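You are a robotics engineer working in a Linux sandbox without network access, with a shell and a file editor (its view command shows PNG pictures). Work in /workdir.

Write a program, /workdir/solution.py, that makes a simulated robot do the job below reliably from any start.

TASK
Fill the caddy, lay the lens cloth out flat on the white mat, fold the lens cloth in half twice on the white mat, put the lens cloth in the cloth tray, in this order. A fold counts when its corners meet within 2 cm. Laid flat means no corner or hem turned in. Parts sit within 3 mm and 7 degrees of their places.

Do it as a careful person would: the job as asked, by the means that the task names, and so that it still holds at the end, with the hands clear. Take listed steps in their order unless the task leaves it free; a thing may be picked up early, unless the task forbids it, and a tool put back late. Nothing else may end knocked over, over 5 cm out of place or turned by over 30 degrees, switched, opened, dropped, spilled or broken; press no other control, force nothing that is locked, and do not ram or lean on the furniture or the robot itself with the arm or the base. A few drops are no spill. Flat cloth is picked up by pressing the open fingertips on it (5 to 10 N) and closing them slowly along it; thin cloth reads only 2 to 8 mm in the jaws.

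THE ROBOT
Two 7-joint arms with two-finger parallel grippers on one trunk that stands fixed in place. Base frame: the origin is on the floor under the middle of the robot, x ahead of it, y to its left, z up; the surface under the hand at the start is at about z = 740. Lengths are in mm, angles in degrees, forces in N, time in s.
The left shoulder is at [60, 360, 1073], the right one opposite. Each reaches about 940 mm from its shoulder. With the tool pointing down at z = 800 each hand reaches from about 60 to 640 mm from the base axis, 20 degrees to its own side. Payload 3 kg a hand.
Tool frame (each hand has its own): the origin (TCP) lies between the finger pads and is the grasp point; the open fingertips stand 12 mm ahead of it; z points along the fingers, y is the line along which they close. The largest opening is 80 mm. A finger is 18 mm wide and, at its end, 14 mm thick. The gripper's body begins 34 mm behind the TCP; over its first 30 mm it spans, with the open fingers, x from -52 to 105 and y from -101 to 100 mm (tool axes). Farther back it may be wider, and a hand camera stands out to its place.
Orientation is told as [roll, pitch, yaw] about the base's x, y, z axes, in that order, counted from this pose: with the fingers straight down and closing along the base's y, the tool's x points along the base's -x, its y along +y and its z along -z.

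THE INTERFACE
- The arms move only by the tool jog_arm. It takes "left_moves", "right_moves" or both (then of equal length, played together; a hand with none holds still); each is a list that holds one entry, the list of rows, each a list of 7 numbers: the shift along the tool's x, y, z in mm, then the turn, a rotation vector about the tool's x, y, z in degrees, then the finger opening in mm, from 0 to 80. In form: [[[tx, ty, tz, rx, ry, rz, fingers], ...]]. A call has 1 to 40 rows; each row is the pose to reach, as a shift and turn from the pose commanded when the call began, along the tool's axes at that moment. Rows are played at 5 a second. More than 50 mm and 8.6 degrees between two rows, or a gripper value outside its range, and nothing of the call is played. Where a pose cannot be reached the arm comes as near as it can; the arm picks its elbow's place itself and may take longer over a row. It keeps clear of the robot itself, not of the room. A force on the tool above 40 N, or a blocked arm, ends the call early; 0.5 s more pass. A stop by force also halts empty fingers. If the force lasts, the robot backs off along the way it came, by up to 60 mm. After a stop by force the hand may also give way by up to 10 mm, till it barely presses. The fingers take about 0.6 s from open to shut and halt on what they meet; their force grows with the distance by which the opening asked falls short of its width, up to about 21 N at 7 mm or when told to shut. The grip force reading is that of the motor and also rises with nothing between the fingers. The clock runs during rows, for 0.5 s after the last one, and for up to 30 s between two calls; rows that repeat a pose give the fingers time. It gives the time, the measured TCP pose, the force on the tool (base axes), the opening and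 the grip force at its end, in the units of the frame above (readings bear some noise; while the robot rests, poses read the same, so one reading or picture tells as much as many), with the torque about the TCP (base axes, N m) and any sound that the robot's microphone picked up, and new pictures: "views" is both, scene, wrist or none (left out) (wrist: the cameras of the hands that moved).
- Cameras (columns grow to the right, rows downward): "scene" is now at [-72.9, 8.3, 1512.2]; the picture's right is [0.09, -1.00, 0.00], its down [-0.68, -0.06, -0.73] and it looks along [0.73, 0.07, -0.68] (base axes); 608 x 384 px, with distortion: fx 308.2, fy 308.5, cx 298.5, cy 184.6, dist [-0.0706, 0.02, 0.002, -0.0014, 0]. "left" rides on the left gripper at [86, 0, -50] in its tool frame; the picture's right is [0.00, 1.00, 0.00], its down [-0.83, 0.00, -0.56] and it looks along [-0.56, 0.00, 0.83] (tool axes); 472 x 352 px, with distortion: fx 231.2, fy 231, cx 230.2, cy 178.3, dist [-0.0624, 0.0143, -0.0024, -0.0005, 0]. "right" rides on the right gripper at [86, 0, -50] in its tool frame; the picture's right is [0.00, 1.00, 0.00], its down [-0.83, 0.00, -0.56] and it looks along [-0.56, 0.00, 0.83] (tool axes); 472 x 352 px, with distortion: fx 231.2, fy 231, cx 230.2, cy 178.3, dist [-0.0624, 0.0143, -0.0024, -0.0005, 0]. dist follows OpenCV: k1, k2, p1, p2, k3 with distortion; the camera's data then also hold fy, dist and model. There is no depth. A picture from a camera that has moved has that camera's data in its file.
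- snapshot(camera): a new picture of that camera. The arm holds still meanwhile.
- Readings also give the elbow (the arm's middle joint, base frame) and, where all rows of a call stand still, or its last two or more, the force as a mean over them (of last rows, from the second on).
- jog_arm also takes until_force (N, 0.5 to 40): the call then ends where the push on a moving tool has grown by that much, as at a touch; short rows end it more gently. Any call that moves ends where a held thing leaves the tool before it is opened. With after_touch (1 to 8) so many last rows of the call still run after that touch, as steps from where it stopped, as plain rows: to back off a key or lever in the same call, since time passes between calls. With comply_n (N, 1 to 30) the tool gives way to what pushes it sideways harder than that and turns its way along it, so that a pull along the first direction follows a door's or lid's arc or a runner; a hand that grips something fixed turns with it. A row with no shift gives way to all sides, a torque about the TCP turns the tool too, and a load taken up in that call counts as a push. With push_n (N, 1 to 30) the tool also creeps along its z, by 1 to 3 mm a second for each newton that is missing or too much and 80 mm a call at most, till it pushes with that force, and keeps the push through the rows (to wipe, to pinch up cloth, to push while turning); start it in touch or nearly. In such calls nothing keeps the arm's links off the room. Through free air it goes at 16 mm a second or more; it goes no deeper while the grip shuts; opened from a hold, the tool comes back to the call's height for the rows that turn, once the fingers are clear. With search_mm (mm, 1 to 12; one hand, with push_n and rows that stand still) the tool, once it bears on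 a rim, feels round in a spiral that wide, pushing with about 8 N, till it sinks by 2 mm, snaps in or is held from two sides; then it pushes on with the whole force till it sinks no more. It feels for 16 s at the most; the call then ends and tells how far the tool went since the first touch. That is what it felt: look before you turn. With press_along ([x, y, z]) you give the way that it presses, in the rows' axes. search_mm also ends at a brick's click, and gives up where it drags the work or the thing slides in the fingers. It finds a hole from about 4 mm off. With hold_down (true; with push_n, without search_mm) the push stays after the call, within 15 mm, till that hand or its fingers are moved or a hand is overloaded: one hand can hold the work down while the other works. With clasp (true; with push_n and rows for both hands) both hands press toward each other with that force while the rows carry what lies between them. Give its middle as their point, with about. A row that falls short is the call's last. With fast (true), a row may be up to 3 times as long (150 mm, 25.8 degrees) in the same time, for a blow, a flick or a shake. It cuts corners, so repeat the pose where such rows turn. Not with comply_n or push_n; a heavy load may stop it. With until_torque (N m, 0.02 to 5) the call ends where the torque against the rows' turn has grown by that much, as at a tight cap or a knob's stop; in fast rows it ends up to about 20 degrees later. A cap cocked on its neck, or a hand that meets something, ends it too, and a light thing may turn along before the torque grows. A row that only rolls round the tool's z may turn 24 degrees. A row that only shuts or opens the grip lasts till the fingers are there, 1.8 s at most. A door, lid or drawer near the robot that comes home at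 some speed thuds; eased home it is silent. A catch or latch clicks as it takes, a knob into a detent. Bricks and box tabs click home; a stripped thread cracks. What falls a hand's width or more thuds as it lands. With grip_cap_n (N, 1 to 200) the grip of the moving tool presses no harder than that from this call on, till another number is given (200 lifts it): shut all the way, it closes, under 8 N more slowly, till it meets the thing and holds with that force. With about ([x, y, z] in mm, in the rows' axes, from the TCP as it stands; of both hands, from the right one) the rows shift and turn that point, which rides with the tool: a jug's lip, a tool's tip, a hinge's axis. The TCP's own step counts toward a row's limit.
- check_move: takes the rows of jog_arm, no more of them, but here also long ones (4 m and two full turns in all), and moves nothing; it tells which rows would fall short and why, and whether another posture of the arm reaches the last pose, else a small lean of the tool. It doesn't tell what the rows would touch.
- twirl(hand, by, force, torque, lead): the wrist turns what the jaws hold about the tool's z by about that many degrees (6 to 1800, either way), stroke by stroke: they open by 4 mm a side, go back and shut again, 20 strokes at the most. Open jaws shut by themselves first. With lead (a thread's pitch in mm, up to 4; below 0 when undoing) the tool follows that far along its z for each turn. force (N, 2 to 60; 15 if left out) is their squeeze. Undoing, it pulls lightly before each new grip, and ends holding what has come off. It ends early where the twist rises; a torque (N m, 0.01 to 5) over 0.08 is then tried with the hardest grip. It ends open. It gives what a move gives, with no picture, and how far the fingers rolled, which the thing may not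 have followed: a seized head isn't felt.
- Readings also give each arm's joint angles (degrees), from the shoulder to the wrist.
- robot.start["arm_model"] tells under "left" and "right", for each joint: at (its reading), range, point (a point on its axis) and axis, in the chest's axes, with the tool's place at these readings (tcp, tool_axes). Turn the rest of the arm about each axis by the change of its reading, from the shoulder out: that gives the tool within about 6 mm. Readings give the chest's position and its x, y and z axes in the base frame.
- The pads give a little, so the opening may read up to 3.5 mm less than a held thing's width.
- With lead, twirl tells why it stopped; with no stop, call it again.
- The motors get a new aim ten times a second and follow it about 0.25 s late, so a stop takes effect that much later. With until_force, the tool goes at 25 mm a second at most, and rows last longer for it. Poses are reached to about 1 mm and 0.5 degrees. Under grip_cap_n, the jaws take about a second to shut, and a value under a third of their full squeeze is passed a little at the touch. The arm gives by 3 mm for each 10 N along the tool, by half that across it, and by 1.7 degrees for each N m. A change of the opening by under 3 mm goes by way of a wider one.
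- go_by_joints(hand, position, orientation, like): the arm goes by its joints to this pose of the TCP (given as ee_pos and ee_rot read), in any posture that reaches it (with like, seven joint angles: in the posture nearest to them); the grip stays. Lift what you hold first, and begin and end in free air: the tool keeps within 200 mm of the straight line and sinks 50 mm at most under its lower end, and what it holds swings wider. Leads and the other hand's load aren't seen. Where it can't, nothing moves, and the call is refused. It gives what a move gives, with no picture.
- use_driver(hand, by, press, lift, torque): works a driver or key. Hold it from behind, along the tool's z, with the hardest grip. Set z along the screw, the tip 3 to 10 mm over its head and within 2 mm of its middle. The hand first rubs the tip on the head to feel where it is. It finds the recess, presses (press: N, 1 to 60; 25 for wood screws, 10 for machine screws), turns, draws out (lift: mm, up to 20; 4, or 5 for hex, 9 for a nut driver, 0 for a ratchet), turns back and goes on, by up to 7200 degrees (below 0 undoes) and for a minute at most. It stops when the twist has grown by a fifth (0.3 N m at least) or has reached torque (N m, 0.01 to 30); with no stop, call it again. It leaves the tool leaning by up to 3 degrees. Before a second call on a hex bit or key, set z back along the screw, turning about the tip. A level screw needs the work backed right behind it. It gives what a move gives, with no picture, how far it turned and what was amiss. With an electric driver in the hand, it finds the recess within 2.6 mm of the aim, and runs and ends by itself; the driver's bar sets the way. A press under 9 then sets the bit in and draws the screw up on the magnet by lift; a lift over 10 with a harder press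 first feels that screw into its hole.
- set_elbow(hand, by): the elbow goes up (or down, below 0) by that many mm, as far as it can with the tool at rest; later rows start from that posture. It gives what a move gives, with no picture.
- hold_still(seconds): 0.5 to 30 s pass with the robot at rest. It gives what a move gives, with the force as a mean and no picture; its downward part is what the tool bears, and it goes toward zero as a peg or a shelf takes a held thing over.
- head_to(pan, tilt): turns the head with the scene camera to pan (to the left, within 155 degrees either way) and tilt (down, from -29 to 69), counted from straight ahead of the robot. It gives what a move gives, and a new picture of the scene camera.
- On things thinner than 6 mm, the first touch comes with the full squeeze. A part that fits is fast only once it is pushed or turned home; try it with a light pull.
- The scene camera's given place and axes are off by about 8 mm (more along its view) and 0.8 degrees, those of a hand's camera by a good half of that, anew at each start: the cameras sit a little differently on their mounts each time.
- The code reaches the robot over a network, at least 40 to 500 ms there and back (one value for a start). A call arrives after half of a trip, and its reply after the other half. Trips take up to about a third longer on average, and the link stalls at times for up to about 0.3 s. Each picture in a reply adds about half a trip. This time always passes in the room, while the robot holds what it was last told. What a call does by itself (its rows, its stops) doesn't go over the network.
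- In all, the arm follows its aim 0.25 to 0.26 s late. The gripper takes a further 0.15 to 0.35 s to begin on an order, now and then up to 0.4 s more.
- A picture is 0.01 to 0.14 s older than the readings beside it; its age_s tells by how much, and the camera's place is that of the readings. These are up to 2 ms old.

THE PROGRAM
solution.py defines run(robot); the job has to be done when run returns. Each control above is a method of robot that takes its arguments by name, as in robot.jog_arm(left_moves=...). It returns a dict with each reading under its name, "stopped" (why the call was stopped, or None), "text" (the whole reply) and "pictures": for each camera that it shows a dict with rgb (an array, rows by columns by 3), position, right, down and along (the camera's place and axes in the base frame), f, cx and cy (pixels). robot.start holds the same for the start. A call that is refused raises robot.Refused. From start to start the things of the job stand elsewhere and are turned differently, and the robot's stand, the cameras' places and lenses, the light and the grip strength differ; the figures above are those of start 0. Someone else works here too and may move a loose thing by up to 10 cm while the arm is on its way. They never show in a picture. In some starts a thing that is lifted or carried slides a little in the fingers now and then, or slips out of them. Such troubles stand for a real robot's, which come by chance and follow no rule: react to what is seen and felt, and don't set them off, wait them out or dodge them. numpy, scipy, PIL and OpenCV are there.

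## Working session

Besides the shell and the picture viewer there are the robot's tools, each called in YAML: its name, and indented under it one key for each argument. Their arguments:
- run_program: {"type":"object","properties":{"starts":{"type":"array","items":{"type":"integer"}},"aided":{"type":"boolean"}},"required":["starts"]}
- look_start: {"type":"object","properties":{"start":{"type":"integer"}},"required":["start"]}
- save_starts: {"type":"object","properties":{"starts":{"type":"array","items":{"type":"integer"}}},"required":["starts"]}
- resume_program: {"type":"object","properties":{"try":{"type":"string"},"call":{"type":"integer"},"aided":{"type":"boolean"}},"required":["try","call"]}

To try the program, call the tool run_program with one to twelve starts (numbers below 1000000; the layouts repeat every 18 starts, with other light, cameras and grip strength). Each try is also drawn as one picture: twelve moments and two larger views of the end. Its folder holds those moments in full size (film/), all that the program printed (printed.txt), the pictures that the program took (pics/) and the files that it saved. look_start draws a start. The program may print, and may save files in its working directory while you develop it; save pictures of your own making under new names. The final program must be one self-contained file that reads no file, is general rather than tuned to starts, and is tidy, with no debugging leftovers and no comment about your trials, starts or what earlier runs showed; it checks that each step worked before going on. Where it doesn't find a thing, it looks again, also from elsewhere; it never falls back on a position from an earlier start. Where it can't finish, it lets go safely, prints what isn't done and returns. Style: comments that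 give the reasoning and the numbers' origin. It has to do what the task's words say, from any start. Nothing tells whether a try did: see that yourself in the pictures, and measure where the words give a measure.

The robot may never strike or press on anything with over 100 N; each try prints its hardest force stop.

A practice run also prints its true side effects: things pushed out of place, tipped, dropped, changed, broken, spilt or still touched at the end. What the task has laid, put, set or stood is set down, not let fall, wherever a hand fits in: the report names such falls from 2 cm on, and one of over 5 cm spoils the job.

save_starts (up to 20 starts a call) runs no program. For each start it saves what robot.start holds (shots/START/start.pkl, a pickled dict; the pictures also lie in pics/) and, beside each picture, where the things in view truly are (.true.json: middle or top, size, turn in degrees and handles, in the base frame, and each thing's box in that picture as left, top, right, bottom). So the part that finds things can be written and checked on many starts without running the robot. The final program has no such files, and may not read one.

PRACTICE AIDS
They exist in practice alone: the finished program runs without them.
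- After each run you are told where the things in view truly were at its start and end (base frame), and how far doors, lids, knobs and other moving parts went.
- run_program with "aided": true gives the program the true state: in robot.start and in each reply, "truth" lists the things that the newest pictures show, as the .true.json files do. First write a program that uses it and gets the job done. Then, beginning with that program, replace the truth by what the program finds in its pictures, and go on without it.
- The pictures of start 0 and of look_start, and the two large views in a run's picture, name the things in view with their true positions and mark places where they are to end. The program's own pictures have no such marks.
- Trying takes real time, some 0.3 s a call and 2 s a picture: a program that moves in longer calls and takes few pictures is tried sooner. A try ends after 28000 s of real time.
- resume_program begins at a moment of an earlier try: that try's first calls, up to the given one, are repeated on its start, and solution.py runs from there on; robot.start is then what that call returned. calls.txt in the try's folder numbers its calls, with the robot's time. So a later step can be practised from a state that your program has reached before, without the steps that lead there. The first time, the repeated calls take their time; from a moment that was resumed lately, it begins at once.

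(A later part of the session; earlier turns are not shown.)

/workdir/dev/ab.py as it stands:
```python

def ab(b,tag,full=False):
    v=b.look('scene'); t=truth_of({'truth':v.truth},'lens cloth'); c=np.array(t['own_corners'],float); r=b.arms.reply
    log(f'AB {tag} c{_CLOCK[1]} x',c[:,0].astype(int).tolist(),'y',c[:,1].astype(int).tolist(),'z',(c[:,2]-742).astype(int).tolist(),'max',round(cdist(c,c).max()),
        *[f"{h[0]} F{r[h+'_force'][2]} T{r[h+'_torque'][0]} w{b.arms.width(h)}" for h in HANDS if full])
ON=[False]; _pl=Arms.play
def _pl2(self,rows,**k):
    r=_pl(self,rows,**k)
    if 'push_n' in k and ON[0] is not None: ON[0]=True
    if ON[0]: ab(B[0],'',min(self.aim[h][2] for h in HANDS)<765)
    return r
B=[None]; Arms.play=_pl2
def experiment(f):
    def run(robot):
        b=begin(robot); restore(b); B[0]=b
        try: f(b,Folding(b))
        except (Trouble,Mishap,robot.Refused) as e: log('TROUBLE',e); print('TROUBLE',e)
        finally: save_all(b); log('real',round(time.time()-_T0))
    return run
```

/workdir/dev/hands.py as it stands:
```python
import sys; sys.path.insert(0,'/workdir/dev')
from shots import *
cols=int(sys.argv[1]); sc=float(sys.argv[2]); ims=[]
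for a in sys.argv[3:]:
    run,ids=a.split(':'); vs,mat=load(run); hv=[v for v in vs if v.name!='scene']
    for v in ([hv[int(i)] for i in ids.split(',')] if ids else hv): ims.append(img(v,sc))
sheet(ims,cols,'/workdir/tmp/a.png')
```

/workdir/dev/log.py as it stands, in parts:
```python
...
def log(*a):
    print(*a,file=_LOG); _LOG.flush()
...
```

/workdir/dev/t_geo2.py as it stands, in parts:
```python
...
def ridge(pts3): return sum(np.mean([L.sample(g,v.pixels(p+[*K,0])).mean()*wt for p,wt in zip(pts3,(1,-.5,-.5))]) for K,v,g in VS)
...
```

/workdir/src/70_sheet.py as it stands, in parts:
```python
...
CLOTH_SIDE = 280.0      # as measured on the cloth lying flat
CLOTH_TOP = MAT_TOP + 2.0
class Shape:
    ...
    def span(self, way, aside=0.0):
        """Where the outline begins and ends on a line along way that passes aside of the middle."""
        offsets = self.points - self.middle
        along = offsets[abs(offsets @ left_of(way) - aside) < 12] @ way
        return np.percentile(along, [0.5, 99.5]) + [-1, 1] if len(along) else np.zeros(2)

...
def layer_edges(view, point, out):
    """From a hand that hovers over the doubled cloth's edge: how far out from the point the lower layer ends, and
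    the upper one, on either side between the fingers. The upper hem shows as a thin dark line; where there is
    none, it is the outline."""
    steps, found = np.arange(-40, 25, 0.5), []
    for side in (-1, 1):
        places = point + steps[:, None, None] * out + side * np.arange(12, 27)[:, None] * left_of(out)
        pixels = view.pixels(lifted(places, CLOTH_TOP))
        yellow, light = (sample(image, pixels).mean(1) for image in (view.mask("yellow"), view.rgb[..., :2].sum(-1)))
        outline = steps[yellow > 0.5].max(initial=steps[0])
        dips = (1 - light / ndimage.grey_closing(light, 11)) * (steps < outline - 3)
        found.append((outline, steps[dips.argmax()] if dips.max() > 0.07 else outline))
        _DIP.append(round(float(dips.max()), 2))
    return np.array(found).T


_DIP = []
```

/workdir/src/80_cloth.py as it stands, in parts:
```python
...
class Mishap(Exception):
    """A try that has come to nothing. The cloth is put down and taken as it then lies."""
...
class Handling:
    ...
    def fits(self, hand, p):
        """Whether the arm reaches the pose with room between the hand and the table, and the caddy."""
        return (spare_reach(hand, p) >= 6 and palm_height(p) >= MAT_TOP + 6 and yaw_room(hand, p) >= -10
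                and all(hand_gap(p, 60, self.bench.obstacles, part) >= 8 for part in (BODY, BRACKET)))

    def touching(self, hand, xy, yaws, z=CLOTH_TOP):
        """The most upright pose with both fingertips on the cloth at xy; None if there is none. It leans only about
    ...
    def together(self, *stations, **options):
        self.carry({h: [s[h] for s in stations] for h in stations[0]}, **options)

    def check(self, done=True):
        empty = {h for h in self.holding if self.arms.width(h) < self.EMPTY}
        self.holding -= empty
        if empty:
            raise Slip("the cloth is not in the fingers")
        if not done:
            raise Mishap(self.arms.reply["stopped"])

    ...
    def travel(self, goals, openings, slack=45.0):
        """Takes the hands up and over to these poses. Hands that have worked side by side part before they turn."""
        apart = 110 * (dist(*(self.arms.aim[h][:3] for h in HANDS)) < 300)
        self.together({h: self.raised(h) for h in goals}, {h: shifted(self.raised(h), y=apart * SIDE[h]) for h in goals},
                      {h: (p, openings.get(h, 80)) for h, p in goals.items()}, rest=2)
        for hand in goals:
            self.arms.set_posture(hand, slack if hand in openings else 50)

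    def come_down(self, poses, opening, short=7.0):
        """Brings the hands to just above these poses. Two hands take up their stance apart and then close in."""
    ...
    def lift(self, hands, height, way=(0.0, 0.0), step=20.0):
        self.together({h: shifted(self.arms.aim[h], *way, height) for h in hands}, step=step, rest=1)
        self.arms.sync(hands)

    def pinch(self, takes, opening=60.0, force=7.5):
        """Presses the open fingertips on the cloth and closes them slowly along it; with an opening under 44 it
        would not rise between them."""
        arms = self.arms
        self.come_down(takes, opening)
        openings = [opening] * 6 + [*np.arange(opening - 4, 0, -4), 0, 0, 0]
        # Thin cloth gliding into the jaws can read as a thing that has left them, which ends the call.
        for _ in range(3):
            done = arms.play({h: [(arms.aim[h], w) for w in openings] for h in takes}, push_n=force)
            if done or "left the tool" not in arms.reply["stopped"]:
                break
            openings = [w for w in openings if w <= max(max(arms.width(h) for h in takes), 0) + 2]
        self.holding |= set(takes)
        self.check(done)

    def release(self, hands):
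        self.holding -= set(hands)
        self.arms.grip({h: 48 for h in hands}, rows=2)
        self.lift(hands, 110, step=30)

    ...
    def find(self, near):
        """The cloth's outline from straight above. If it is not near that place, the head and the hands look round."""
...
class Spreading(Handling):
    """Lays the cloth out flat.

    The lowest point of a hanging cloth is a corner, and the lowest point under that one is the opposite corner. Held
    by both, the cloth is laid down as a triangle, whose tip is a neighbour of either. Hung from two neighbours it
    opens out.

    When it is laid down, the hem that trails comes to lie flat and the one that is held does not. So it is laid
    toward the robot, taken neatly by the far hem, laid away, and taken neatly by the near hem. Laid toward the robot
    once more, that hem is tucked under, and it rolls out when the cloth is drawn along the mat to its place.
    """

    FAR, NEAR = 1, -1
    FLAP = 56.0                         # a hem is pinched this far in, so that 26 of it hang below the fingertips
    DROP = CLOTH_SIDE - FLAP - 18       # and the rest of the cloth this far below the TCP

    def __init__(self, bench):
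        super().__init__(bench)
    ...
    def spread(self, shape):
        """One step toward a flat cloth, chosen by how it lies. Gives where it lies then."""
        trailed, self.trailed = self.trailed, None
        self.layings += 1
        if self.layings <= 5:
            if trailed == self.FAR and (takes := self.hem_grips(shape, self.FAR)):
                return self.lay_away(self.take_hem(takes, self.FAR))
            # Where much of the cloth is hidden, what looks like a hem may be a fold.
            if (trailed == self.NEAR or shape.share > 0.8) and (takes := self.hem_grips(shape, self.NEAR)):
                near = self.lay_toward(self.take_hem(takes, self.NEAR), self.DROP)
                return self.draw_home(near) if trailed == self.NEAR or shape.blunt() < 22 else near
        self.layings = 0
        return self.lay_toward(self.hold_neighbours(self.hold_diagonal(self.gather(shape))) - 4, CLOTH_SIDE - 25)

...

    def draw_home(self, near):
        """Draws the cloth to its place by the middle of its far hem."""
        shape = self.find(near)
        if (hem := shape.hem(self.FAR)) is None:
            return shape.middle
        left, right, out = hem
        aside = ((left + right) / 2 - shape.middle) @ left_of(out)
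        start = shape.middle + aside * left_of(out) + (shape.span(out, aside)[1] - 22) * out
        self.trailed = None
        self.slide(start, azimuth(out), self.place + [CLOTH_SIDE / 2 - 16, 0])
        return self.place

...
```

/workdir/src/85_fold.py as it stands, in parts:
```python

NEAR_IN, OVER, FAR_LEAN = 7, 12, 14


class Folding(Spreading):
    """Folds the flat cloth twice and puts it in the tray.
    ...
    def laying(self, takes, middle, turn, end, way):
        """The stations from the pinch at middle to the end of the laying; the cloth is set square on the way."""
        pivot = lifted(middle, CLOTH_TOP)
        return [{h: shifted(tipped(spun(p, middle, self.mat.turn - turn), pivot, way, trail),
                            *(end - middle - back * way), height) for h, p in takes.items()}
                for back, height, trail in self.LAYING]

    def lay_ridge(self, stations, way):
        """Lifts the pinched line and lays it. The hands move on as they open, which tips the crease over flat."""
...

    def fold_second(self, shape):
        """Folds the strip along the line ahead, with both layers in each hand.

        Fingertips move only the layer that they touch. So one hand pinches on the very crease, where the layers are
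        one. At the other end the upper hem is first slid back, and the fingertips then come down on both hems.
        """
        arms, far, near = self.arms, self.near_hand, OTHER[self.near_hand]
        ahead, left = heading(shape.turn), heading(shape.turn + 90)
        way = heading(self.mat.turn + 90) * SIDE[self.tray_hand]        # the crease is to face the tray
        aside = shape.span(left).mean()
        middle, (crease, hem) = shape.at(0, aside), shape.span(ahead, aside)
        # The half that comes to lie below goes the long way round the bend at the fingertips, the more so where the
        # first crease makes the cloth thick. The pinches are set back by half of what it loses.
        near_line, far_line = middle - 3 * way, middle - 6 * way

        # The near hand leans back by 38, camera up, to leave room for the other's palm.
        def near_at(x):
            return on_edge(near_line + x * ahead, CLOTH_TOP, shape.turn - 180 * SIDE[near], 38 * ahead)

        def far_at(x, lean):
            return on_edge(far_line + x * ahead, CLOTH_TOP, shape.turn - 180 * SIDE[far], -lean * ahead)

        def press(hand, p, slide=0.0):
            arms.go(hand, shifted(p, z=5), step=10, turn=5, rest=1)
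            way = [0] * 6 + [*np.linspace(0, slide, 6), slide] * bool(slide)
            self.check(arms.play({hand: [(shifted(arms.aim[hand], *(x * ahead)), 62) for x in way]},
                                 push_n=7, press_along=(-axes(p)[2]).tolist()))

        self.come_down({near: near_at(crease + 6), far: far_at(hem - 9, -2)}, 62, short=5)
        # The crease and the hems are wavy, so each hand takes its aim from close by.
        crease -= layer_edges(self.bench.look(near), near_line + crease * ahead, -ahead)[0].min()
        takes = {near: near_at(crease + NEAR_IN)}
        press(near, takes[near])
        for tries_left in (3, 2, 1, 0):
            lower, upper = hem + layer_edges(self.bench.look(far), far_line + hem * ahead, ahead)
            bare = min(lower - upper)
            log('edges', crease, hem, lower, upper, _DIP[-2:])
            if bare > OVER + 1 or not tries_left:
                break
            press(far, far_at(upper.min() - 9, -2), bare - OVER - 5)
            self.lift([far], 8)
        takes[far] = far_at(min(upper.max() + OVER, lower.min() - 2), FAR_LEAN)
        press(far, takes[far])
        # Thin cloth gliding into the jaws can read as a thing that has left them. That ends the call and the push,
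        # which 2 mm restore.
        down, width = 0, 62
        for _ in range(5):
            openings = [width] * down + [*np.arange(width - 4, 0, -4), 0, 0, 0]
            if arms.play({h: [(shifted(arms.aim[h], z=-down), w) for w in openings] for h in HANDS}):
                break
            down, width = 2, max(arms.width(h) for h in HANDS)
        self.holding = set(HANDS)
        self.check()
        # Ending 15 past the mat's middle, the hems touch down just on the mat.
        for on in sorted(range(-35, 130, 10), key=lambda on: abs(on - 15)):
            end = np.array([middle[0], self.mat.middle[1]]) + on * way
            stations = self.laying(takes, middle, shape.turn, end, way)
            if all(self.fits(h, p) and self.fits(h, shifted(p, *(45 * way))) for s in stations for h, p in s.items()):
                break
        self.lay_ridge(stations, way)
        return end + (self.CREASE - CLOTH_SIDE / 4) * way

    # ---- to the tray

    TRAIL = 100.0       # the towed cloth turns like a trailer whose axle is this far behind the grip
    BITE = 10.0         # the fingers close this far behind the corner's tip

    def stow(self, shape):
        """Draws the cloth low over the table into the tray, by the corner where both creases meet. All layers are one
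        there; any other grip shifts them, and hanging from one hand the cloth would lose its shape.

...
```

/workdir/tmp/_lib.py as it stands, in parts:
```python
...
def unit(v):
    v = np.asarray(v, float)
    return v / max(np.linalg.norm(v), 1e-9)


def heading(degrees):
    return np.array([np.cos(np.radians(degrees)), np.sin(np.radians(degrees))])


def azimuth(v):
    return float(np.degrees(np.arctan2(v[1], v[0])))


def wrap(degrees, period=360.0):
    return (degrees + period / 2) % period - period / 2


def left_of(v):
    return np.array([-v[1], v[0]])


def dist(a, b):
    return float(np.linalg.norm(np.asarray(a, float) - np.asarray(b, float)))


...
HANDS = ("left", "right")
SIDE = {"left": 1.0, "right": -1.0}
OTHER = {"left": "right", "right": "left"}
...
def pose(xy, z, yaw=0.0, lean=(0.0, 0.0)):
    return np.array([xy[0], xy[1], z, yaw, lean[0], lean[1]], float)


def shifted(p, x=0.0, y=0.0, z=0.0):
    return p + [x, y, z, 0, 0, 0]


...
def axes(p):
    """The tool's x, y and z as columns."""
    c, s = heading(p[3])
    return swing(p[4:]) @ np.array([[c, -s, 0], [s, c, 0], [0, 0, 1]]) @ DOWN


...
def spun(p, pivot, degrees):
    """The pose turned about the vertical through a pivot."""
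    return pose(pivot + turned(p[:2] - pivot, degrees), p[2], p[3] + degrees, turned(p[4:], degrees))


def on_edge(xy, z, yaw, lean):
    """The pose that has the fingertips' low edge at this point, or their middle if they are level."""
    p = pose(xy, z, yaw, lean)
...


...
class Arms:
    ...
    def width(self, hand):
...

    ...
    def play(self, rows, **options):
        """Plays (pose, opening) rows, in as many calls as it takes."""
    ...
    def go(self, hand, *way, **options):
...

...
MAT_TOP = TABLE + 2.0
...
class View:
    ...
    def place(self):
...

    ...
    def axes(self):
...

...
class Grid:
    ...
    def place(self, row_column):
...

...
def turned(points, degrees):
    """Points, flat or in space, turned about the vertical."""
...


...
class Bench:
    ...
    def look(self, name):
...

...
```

View /workdir/tmp/a.png

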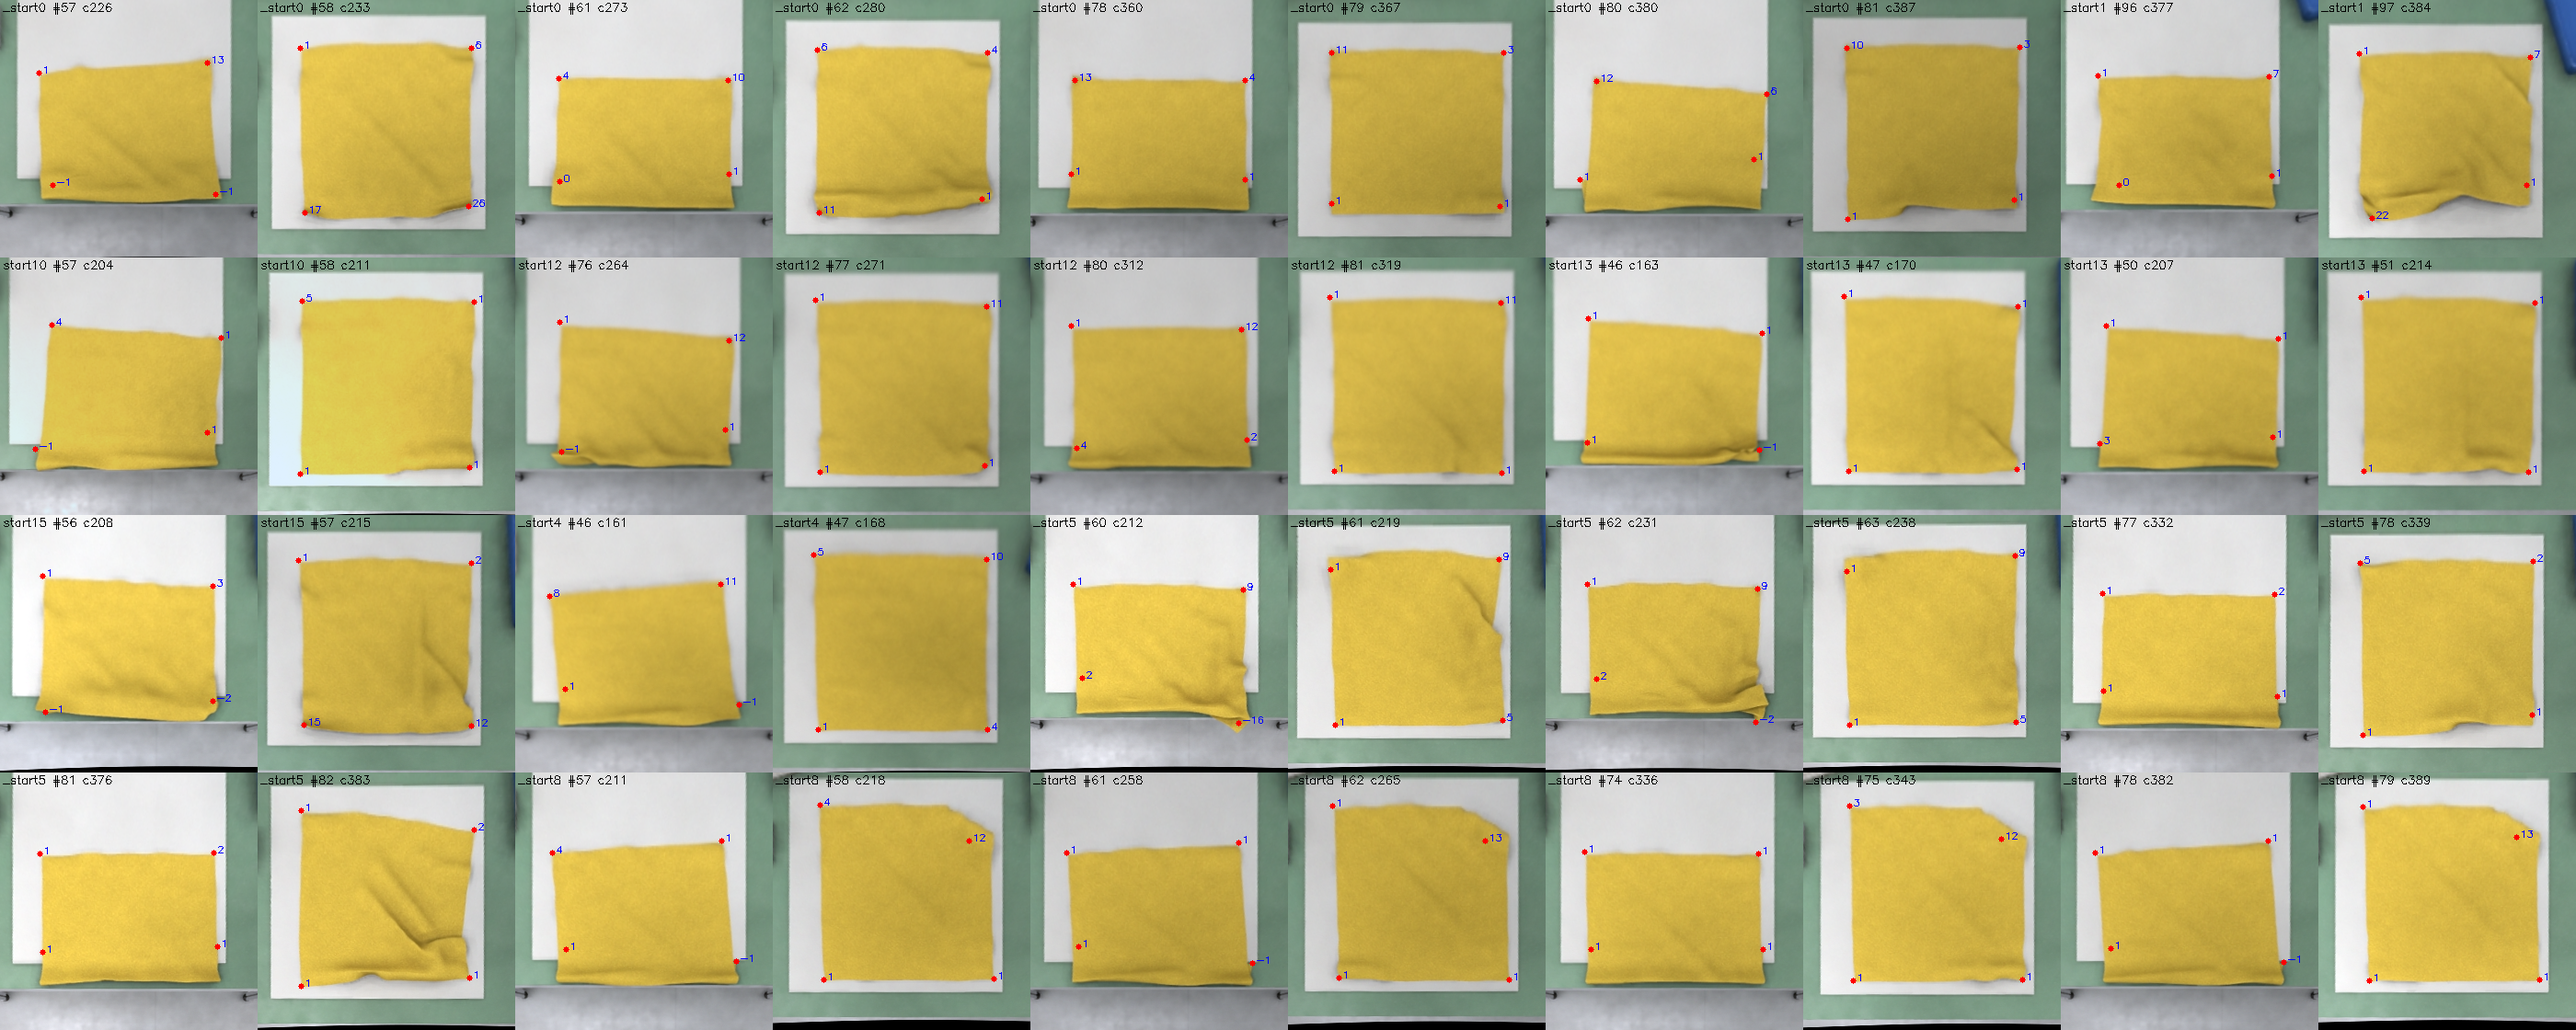

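```bash
cd /workdir; mkdir -p old/src_0440; cp src/*.py old/src_0440/; python3 - <<'E'
s=open('src/85_fold.py').read()
s=s.replace("\n\nNEAR_IN, OVER, FAR_LEAN = 7, 12, 14\n","\n")
a=s.index("    def fold_second"); b=s.index("    # ---- to the tray")
s=s[:a]+'''    def fold_second(self, shape):
        """Folds the strip along the line ahead."""
        way = heading(self.mat.turn + 90) * SIDE[self.tray_hand]        # the crease is to face the tray
        middle = shape.at(0, shape.span(heading(shape.turn + 90)).mean())
        # The half that comes to lie below goes the long way round the bend at the fingertips, and gets 5 more.
        takes = self.pinch_strip(shape, middle - 2.5 * way)
        # Ending 15 past the mat's middle, the hems touch down just on the mat.
        for on in sorted(range(-35, 130, 10), key=lambda on: abs(on - 15)):
            end = np.array([middle[0], self.mat.middle[1]]) + on * way
            stations = self.laying(takes, middle, shape.turn, end, way)
            if all(self.fits(h, p) and self.fits(h, shifted(p, *(45 * way))) for s in stations for h, p in s.items()):
                break
        self.lay_ridge(stations, way)
        return end + (self.CREASE - CLOTH_SIDE / 4) * way

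    def pinch_strip(self, shape, middle):
        """Takes both layers of the strip into each hand, and gives the hands' poses.

        Fingertips move only the layer that they touch. So one hand pinches on the very crease, where the layers are
        one, and lightly, since the mat would hold the lower layer back. At the other end the upper hem is slid back
        and the lower one pinched. The upper layer then rides into the jaws, lying snugly on that ridge.
        """
        arms, far, near = self.arms, self.near_hand, OTHER[self.near_hand]
        ahead = heading(shape.turn)
        crease, hem = shape.span(ahead, (middle - shape.middle) @ left_of(ahead))

        def at(hand, x, lean):
            return on_edge(middle + x * ahead, CLOTH_TOP, shape.turn - 180 * SIDE[hand], lean * ahead)

        # The near hand leans back by 38, camera up, to leave room for the other's palm.
        self.come_down({near: at(near, crease + 6, 38), far: at(far, hem - 9, 2)}, 62, short=5)
        # The crease and the hems are wavy, so each hand takes its aim from close by.
        crease -= layer_edges(self.bench.look(near), middle + crease * ahead, -ahead)[0].min()
        for tries_left in (3, 2, 1, 0):
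            lower, upper = hem + layer_edges(self.bench.look(far), middle + hem * ahead, ahead)
            bare = min(lower - upper)
            if bare > 17 or not tries_left:
                break
            self.press(far, at(far, upper.min() - 9, 2), 7, (bare - 24) * ahead)
            self.lift([far], 8)
        # Leaning by 11, the far fingertips touch with one edge, and their last 2 mm stand over the upper hem.
        takes = {near: at(near, crease + 5, 38), far: at(far, min(upper.max() + 16, lower.min() - 2), -11)}
        self.press(near, takes[near], 2)
        self.press(far, takes[far], 6)
        self.close_slowly(HANDS, [*range(58, 23, -4), 24, 24, 16, 8, 0, 0, 0])
        # 4 mm more between the hands draw the ridge straight.
        apart = {near: -2 * ahead, far: 2 * ahead}
        self.together({h: shifted(arms.aim[h], *apart[h], 6) for h in HANDS})
        return {h: shifted(takes[h], *apart[h]) for h in HANDS}

    def square_corners(self, shape):
        """Pats the four open corners together: the fingertips slide over the mat and push in what stands out."""
        hand = self.near_hand
        outs = heading(shape.turn - 90 * SIDE[self.tray_hand]), heading(shape.turn)
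        near_corner = shape.rim[np.linalg.norm(shape.rim - shape.corner(unit(sum(outs))), axis=1) < 40]
        corner = sum((near_corner @ out).max() * out for out in outs)
        for out, across in (outs, outs[::-1]):
            # The fingers overhang by 10 degrees, so that the hems can't ride up them.
            yaw = wrap(azimuth(-out) + 90 * SIDE[hand]) - 90 * SIDE[hand]
            start = on_edge(corner + 10 * out - 14 * across, MAT_TOP, yaw, 10 * out)
            self.come_down({hand: start}, 6, short=4)
            self.press(hand, start, 3, -(10 + PAT) * out)
            self.lift([hand], 30, 10 * out)

'''+s[b:]
s+="\n\nPAT = 16\n"
open('src/85_fold.py','w').write(s)

s=open('src/80_cloth.py').read()
a=s.index("    def pinch("); b=s.index("    def release(")
s=s[:a]+'''    def press(self, hand, p, force, slide=(0.0, 0.0)):
        """From close above, presses the fingertips straight down at this pose, and slides them on."""
        arms = self.arms
        arms.go(hand, shifted(p, z=5), step=10, turn=5, rest=1)
        shares = [0] * 6 + [*np.linspace(0, 1, 7)[1:], 1] * any(slide)
        self.check(arms.play({hand: [(shifted(arms.aim[hand], *np.multiply(share, slide)), arms.opening[hand])
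                                     for share in shares]}, push_n=force, press_along=(-axes(p)[2]).tolist()))

    def pinch(self, takes, opening=60.0, force=7.5):
        """Presses the open fingertips on the cloth and closes them slowly along it; with an opening under 44 it
        would not rise between them."""
        self.come_down(takes, opening)
        self.close_slowly(takes, [opening] * 6 + [*np.arange(opening - 4, 0, -4), 0, 0, 0], push_n=force)

    def close_slowly(self, hands, openings, **options):
        arms = self.arms
        # Thin cloth gliding into the jaws can read as a thing that has left them, which ends the call.
        for _ in range(4):
            done = arms.play({h: [(arms.aim[h], w) for w in openings] for h in hands}, **options)
            if done or "left the tool" not in arms.reply["stopped"]:
                break
            openings = [w for w in openings if w <= max(max(arms.width(h) for h in hands), 0) + 2]
        self.holding |= set(hands)
        self.check(done)

'''+s[b:]
a=s.index("    def draw_home(")
s=s[:a]+'''    def draw_out(self, near):
        """Draws the cloth as far away as the hand reaches, by the middle of its far hem."""
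        shape, hand = self.find(near), self.near_hand
        if (hem := shape.hem(self.FAR)) is None:
            return shape.middle
        left, right, out = hem
        aside = ((left + right) / 2 - shape.middle) @ left_of(out)
        start = shape.middle + aside * left_of(out) + (shape.span(out, aside)[1] - 22) * out
        for farther in range(60, -1, -5):
            end = self.place + [CLOTH_SIDE / 2 - 16 + farther, 0]
            if (last := self.touching(hand, end, [self.mat.turn, self.mat.turn - 180 * SIDE[hand]])) is not None:
                self.slide({hand: (spun(shifted(last, *(start - end)), start, azimuth(out) - self.mat.turn), last)}, 78)
                self.trailed = self.NEAR
                return self.draw_home(self.place + [farther, 0])
        raise Mishap("the cloth's place is out of reach")

    def draw_home(self, near):
        """Draws the cloth back to its place by both near corners, which also smooths it."""
        shape = self.find(near)
        if (hem := shape.hem(self.NEAR)) is None or shape.share < 0.8:
            return shape.middle
        left, right, out = hem
        across, ways = unit(left - right), {}
        for hand, corner in zip(HANDS, (left, right)):
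            # Both fingertips of a hand lie just inside the corner.
            inside = np.array([28, -14 * SIDE[hand]])
            places = (corner + turned(inside, azimuth(-out)),
                      self.place + turned(inside + CLOTH_SIDE / 2 * np.array([-1, SIDE[hand]]), self.mat.turn))
            ways[hand] = [on_edge(xy, CLOTH_TOP, turn - 90 * SIDE[hand], (0, 0))
                          for xy, turn in zip(places, (azimuth(-out), self.mat.turn))]
        if all(self.fits(hand, way[0]) for hand, way in ways.items()):
            self.slide(ways, 16)
        return self.place

    def slide(self, ways, opening):
        """Presses the fingertips on the cloth at each hand's first pose, and draws it along to the last."""
        self.come_down({h: first for h, (first, _) in ways.items()}, opening, short=5)
        first, last = next(iter(ways.values()))
        shares = [0] * 5 + list(np.linspace(0, 1, int(dist(first[:2], last[:2]) / 9) + 3)[1:]) + [1]
        self.check(self.arms.play({h: [(self.arms.aim[h] + share * (b - a), opening) for share in shares]
                                   for h, (a, b) in ways.items()}, push_n=6, press_along=(-axes(first)[2]).tolist()))
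        self.lift(ways, 60, step=25)
'''
s=s.replace("return self.draw_home(near) if trailed","return self.draw_out(near) if trailed")
s=s.replace("        across, ways = unit(left - right), {}\n","        ways = {}\n")
s=s.replace('''    once more, that hem is tucked under, and it rolls out when the cloth is drawn along the mat to its place.''','''    once more, that hem is tucked under, and it rolls out when the cloth is drawn away along the mat.''')
open('src/80_cloth.py','w').write(s)
s=open('src/70_sheet.py').read()
s=s.replace("        _DIP.append(round(float(dips.max()), 2))\n","").replace("\n\n_DIP = []\n","")
open('src/70_sheet.py','w').write(s)
E
cat > dev/c2.py <<'E'

_le=layer_edges
def layer_edges(*a):
    r=_le(*a); log('edges',r.round(1).tolist()); return r
_ps=Folding.pinch_strip
def _ps2(self,*a):
    r=_ps(self,*a); self.bench.look(OTHER[self.near_hand]); ab(self.bench,'pinched',True); return r
Folding.pinch_strip=_ps2
def closeup(f,s):
    hand=f.near_hand; out=unit(heading(s.turn-90*SIDE[f.tray_hand])+heading(s.turn)); yaw=wrap(azimuth(-out)+90*SIDE[hand])-90*SIDE[hand]
    f.travel({hand:pose(s.corner(out)-5*out,830,yaw)},{hand:80}); return f.bench.look(hand)
E
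cat > dev/c3.py <<'E'

@experiment
def run(b,f):
    ON[0]=None; s=f.find(f.place-[60,0]); near=f.fold_second(s); s=f.find(near); closeup(f,s); ab(b,'folded')
    _li=f.lift
    def li(*a,**k):
        _li(*a,**k); b.look(f.near_hand); ab(b,'patted',True)
    f.lift=li; f.square_corners(s); del f.lift
    closeup(f,s); s=f.find(near); near=f.stow(s); s=f.find(near); ab(b,'stowed')
E
dev/mk.sh dev/cl.py dev/rs.py dev/ab.py dev/c2.py dev/c3.py
```

```text
(no output)
```

resume_program:
  try: "079_start2"
  call: 270
  aided: true

```text
start 2: the program ran to its end; ended at 658 s after 20 calls; force stops 0; side effects: clean cloth is still touched; picture: runs/089_start2/film.png
truly, at the start (base frame, mm): air blower middle [714.0, 406.0, 794.0], turned 121.0 degrees; fluid bottle middle [716.0, 522.0, 782.0], turned -25.0 degrees; swab tube middle [568.0, 359.0, 780.0], turned -107.0 degrees; dust brush middle [699.0, 295.0, 773.0], turned 11.0 degrees; tissue pack middle [689.0, 217.0, 772.0], turned 107.0 degrees; lens cloth middle [609.0, -196.0, 764.0], its own corners [[689.0, -186.0, 741.0], [662.0, -259.0, 741.0], [588.0, -286.0, 749.0], [614.0, -101.0, 741.0]], 22% lying open; white mat top [740.0, 100.0, 742.0], turned -90.0 degrees; clean tray top [918.0, -220.0, 744.0], turned -67.0 degrees; caddy middle [810.0, 415.0, 752.0], turned -90.0 degrees
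truly, at the end (base frame, mm): swab tube middle [809.0, 406.0, 788.0], turned -107.0 degrees; dust brush middle [808.0, 364.0, 781.0], turned 12.0 degrees; tissue pack middle [808.0, 321.0, 778.0], turned -180.0 degrees; lens cloth middle [670.0, 83.0, 745.0], its own corners [[737.0, -35.0, 748.0], [737.0, -30.0, 750.0], [734.0, 206.0, 743.0], [737.0, 197.0, 743.0]], 47% lying open; white mat top [740.0, 100.0, 742.0], turned -90.0 degrees; caddy middle [809.0, 416.0, 752.0], turned -90.0 degrees; leaflet middle [1105.0, 174.0, 873.0], turned -88.0 degrees
TROUBLE the cloth is not in the fingers
```

```bash
cd /workdir; grep -E 'AB|real|!!|edges|TROUB|MISH|SEE' runs/089_start2/log.txt | cut -c1-170; python3 dev/hands.py 4 1 089_start2:
```

```text
[622s c4] SEE shot 1 a0.471 at [661, 82] t1 [143, 278] blunt 15 hems 3  TRUE [[719, -56], [723, -51], [722, 219], [722, 216]] sides [272, 6, 270, 3] max 275 top 752 open 
edges [[2.5, 0.5], [2.5, 0.5]]
edges [[1.0, 1.0], [1.0, 1.0]]
edges [[0.0, 0.0], [-20.5, -18.5]]
  MISHAP c20 in fold_second: the cloth is not in the fingers [6.6, 0.0]
TROUBLE the cloth is not in the fingers
real 123
```

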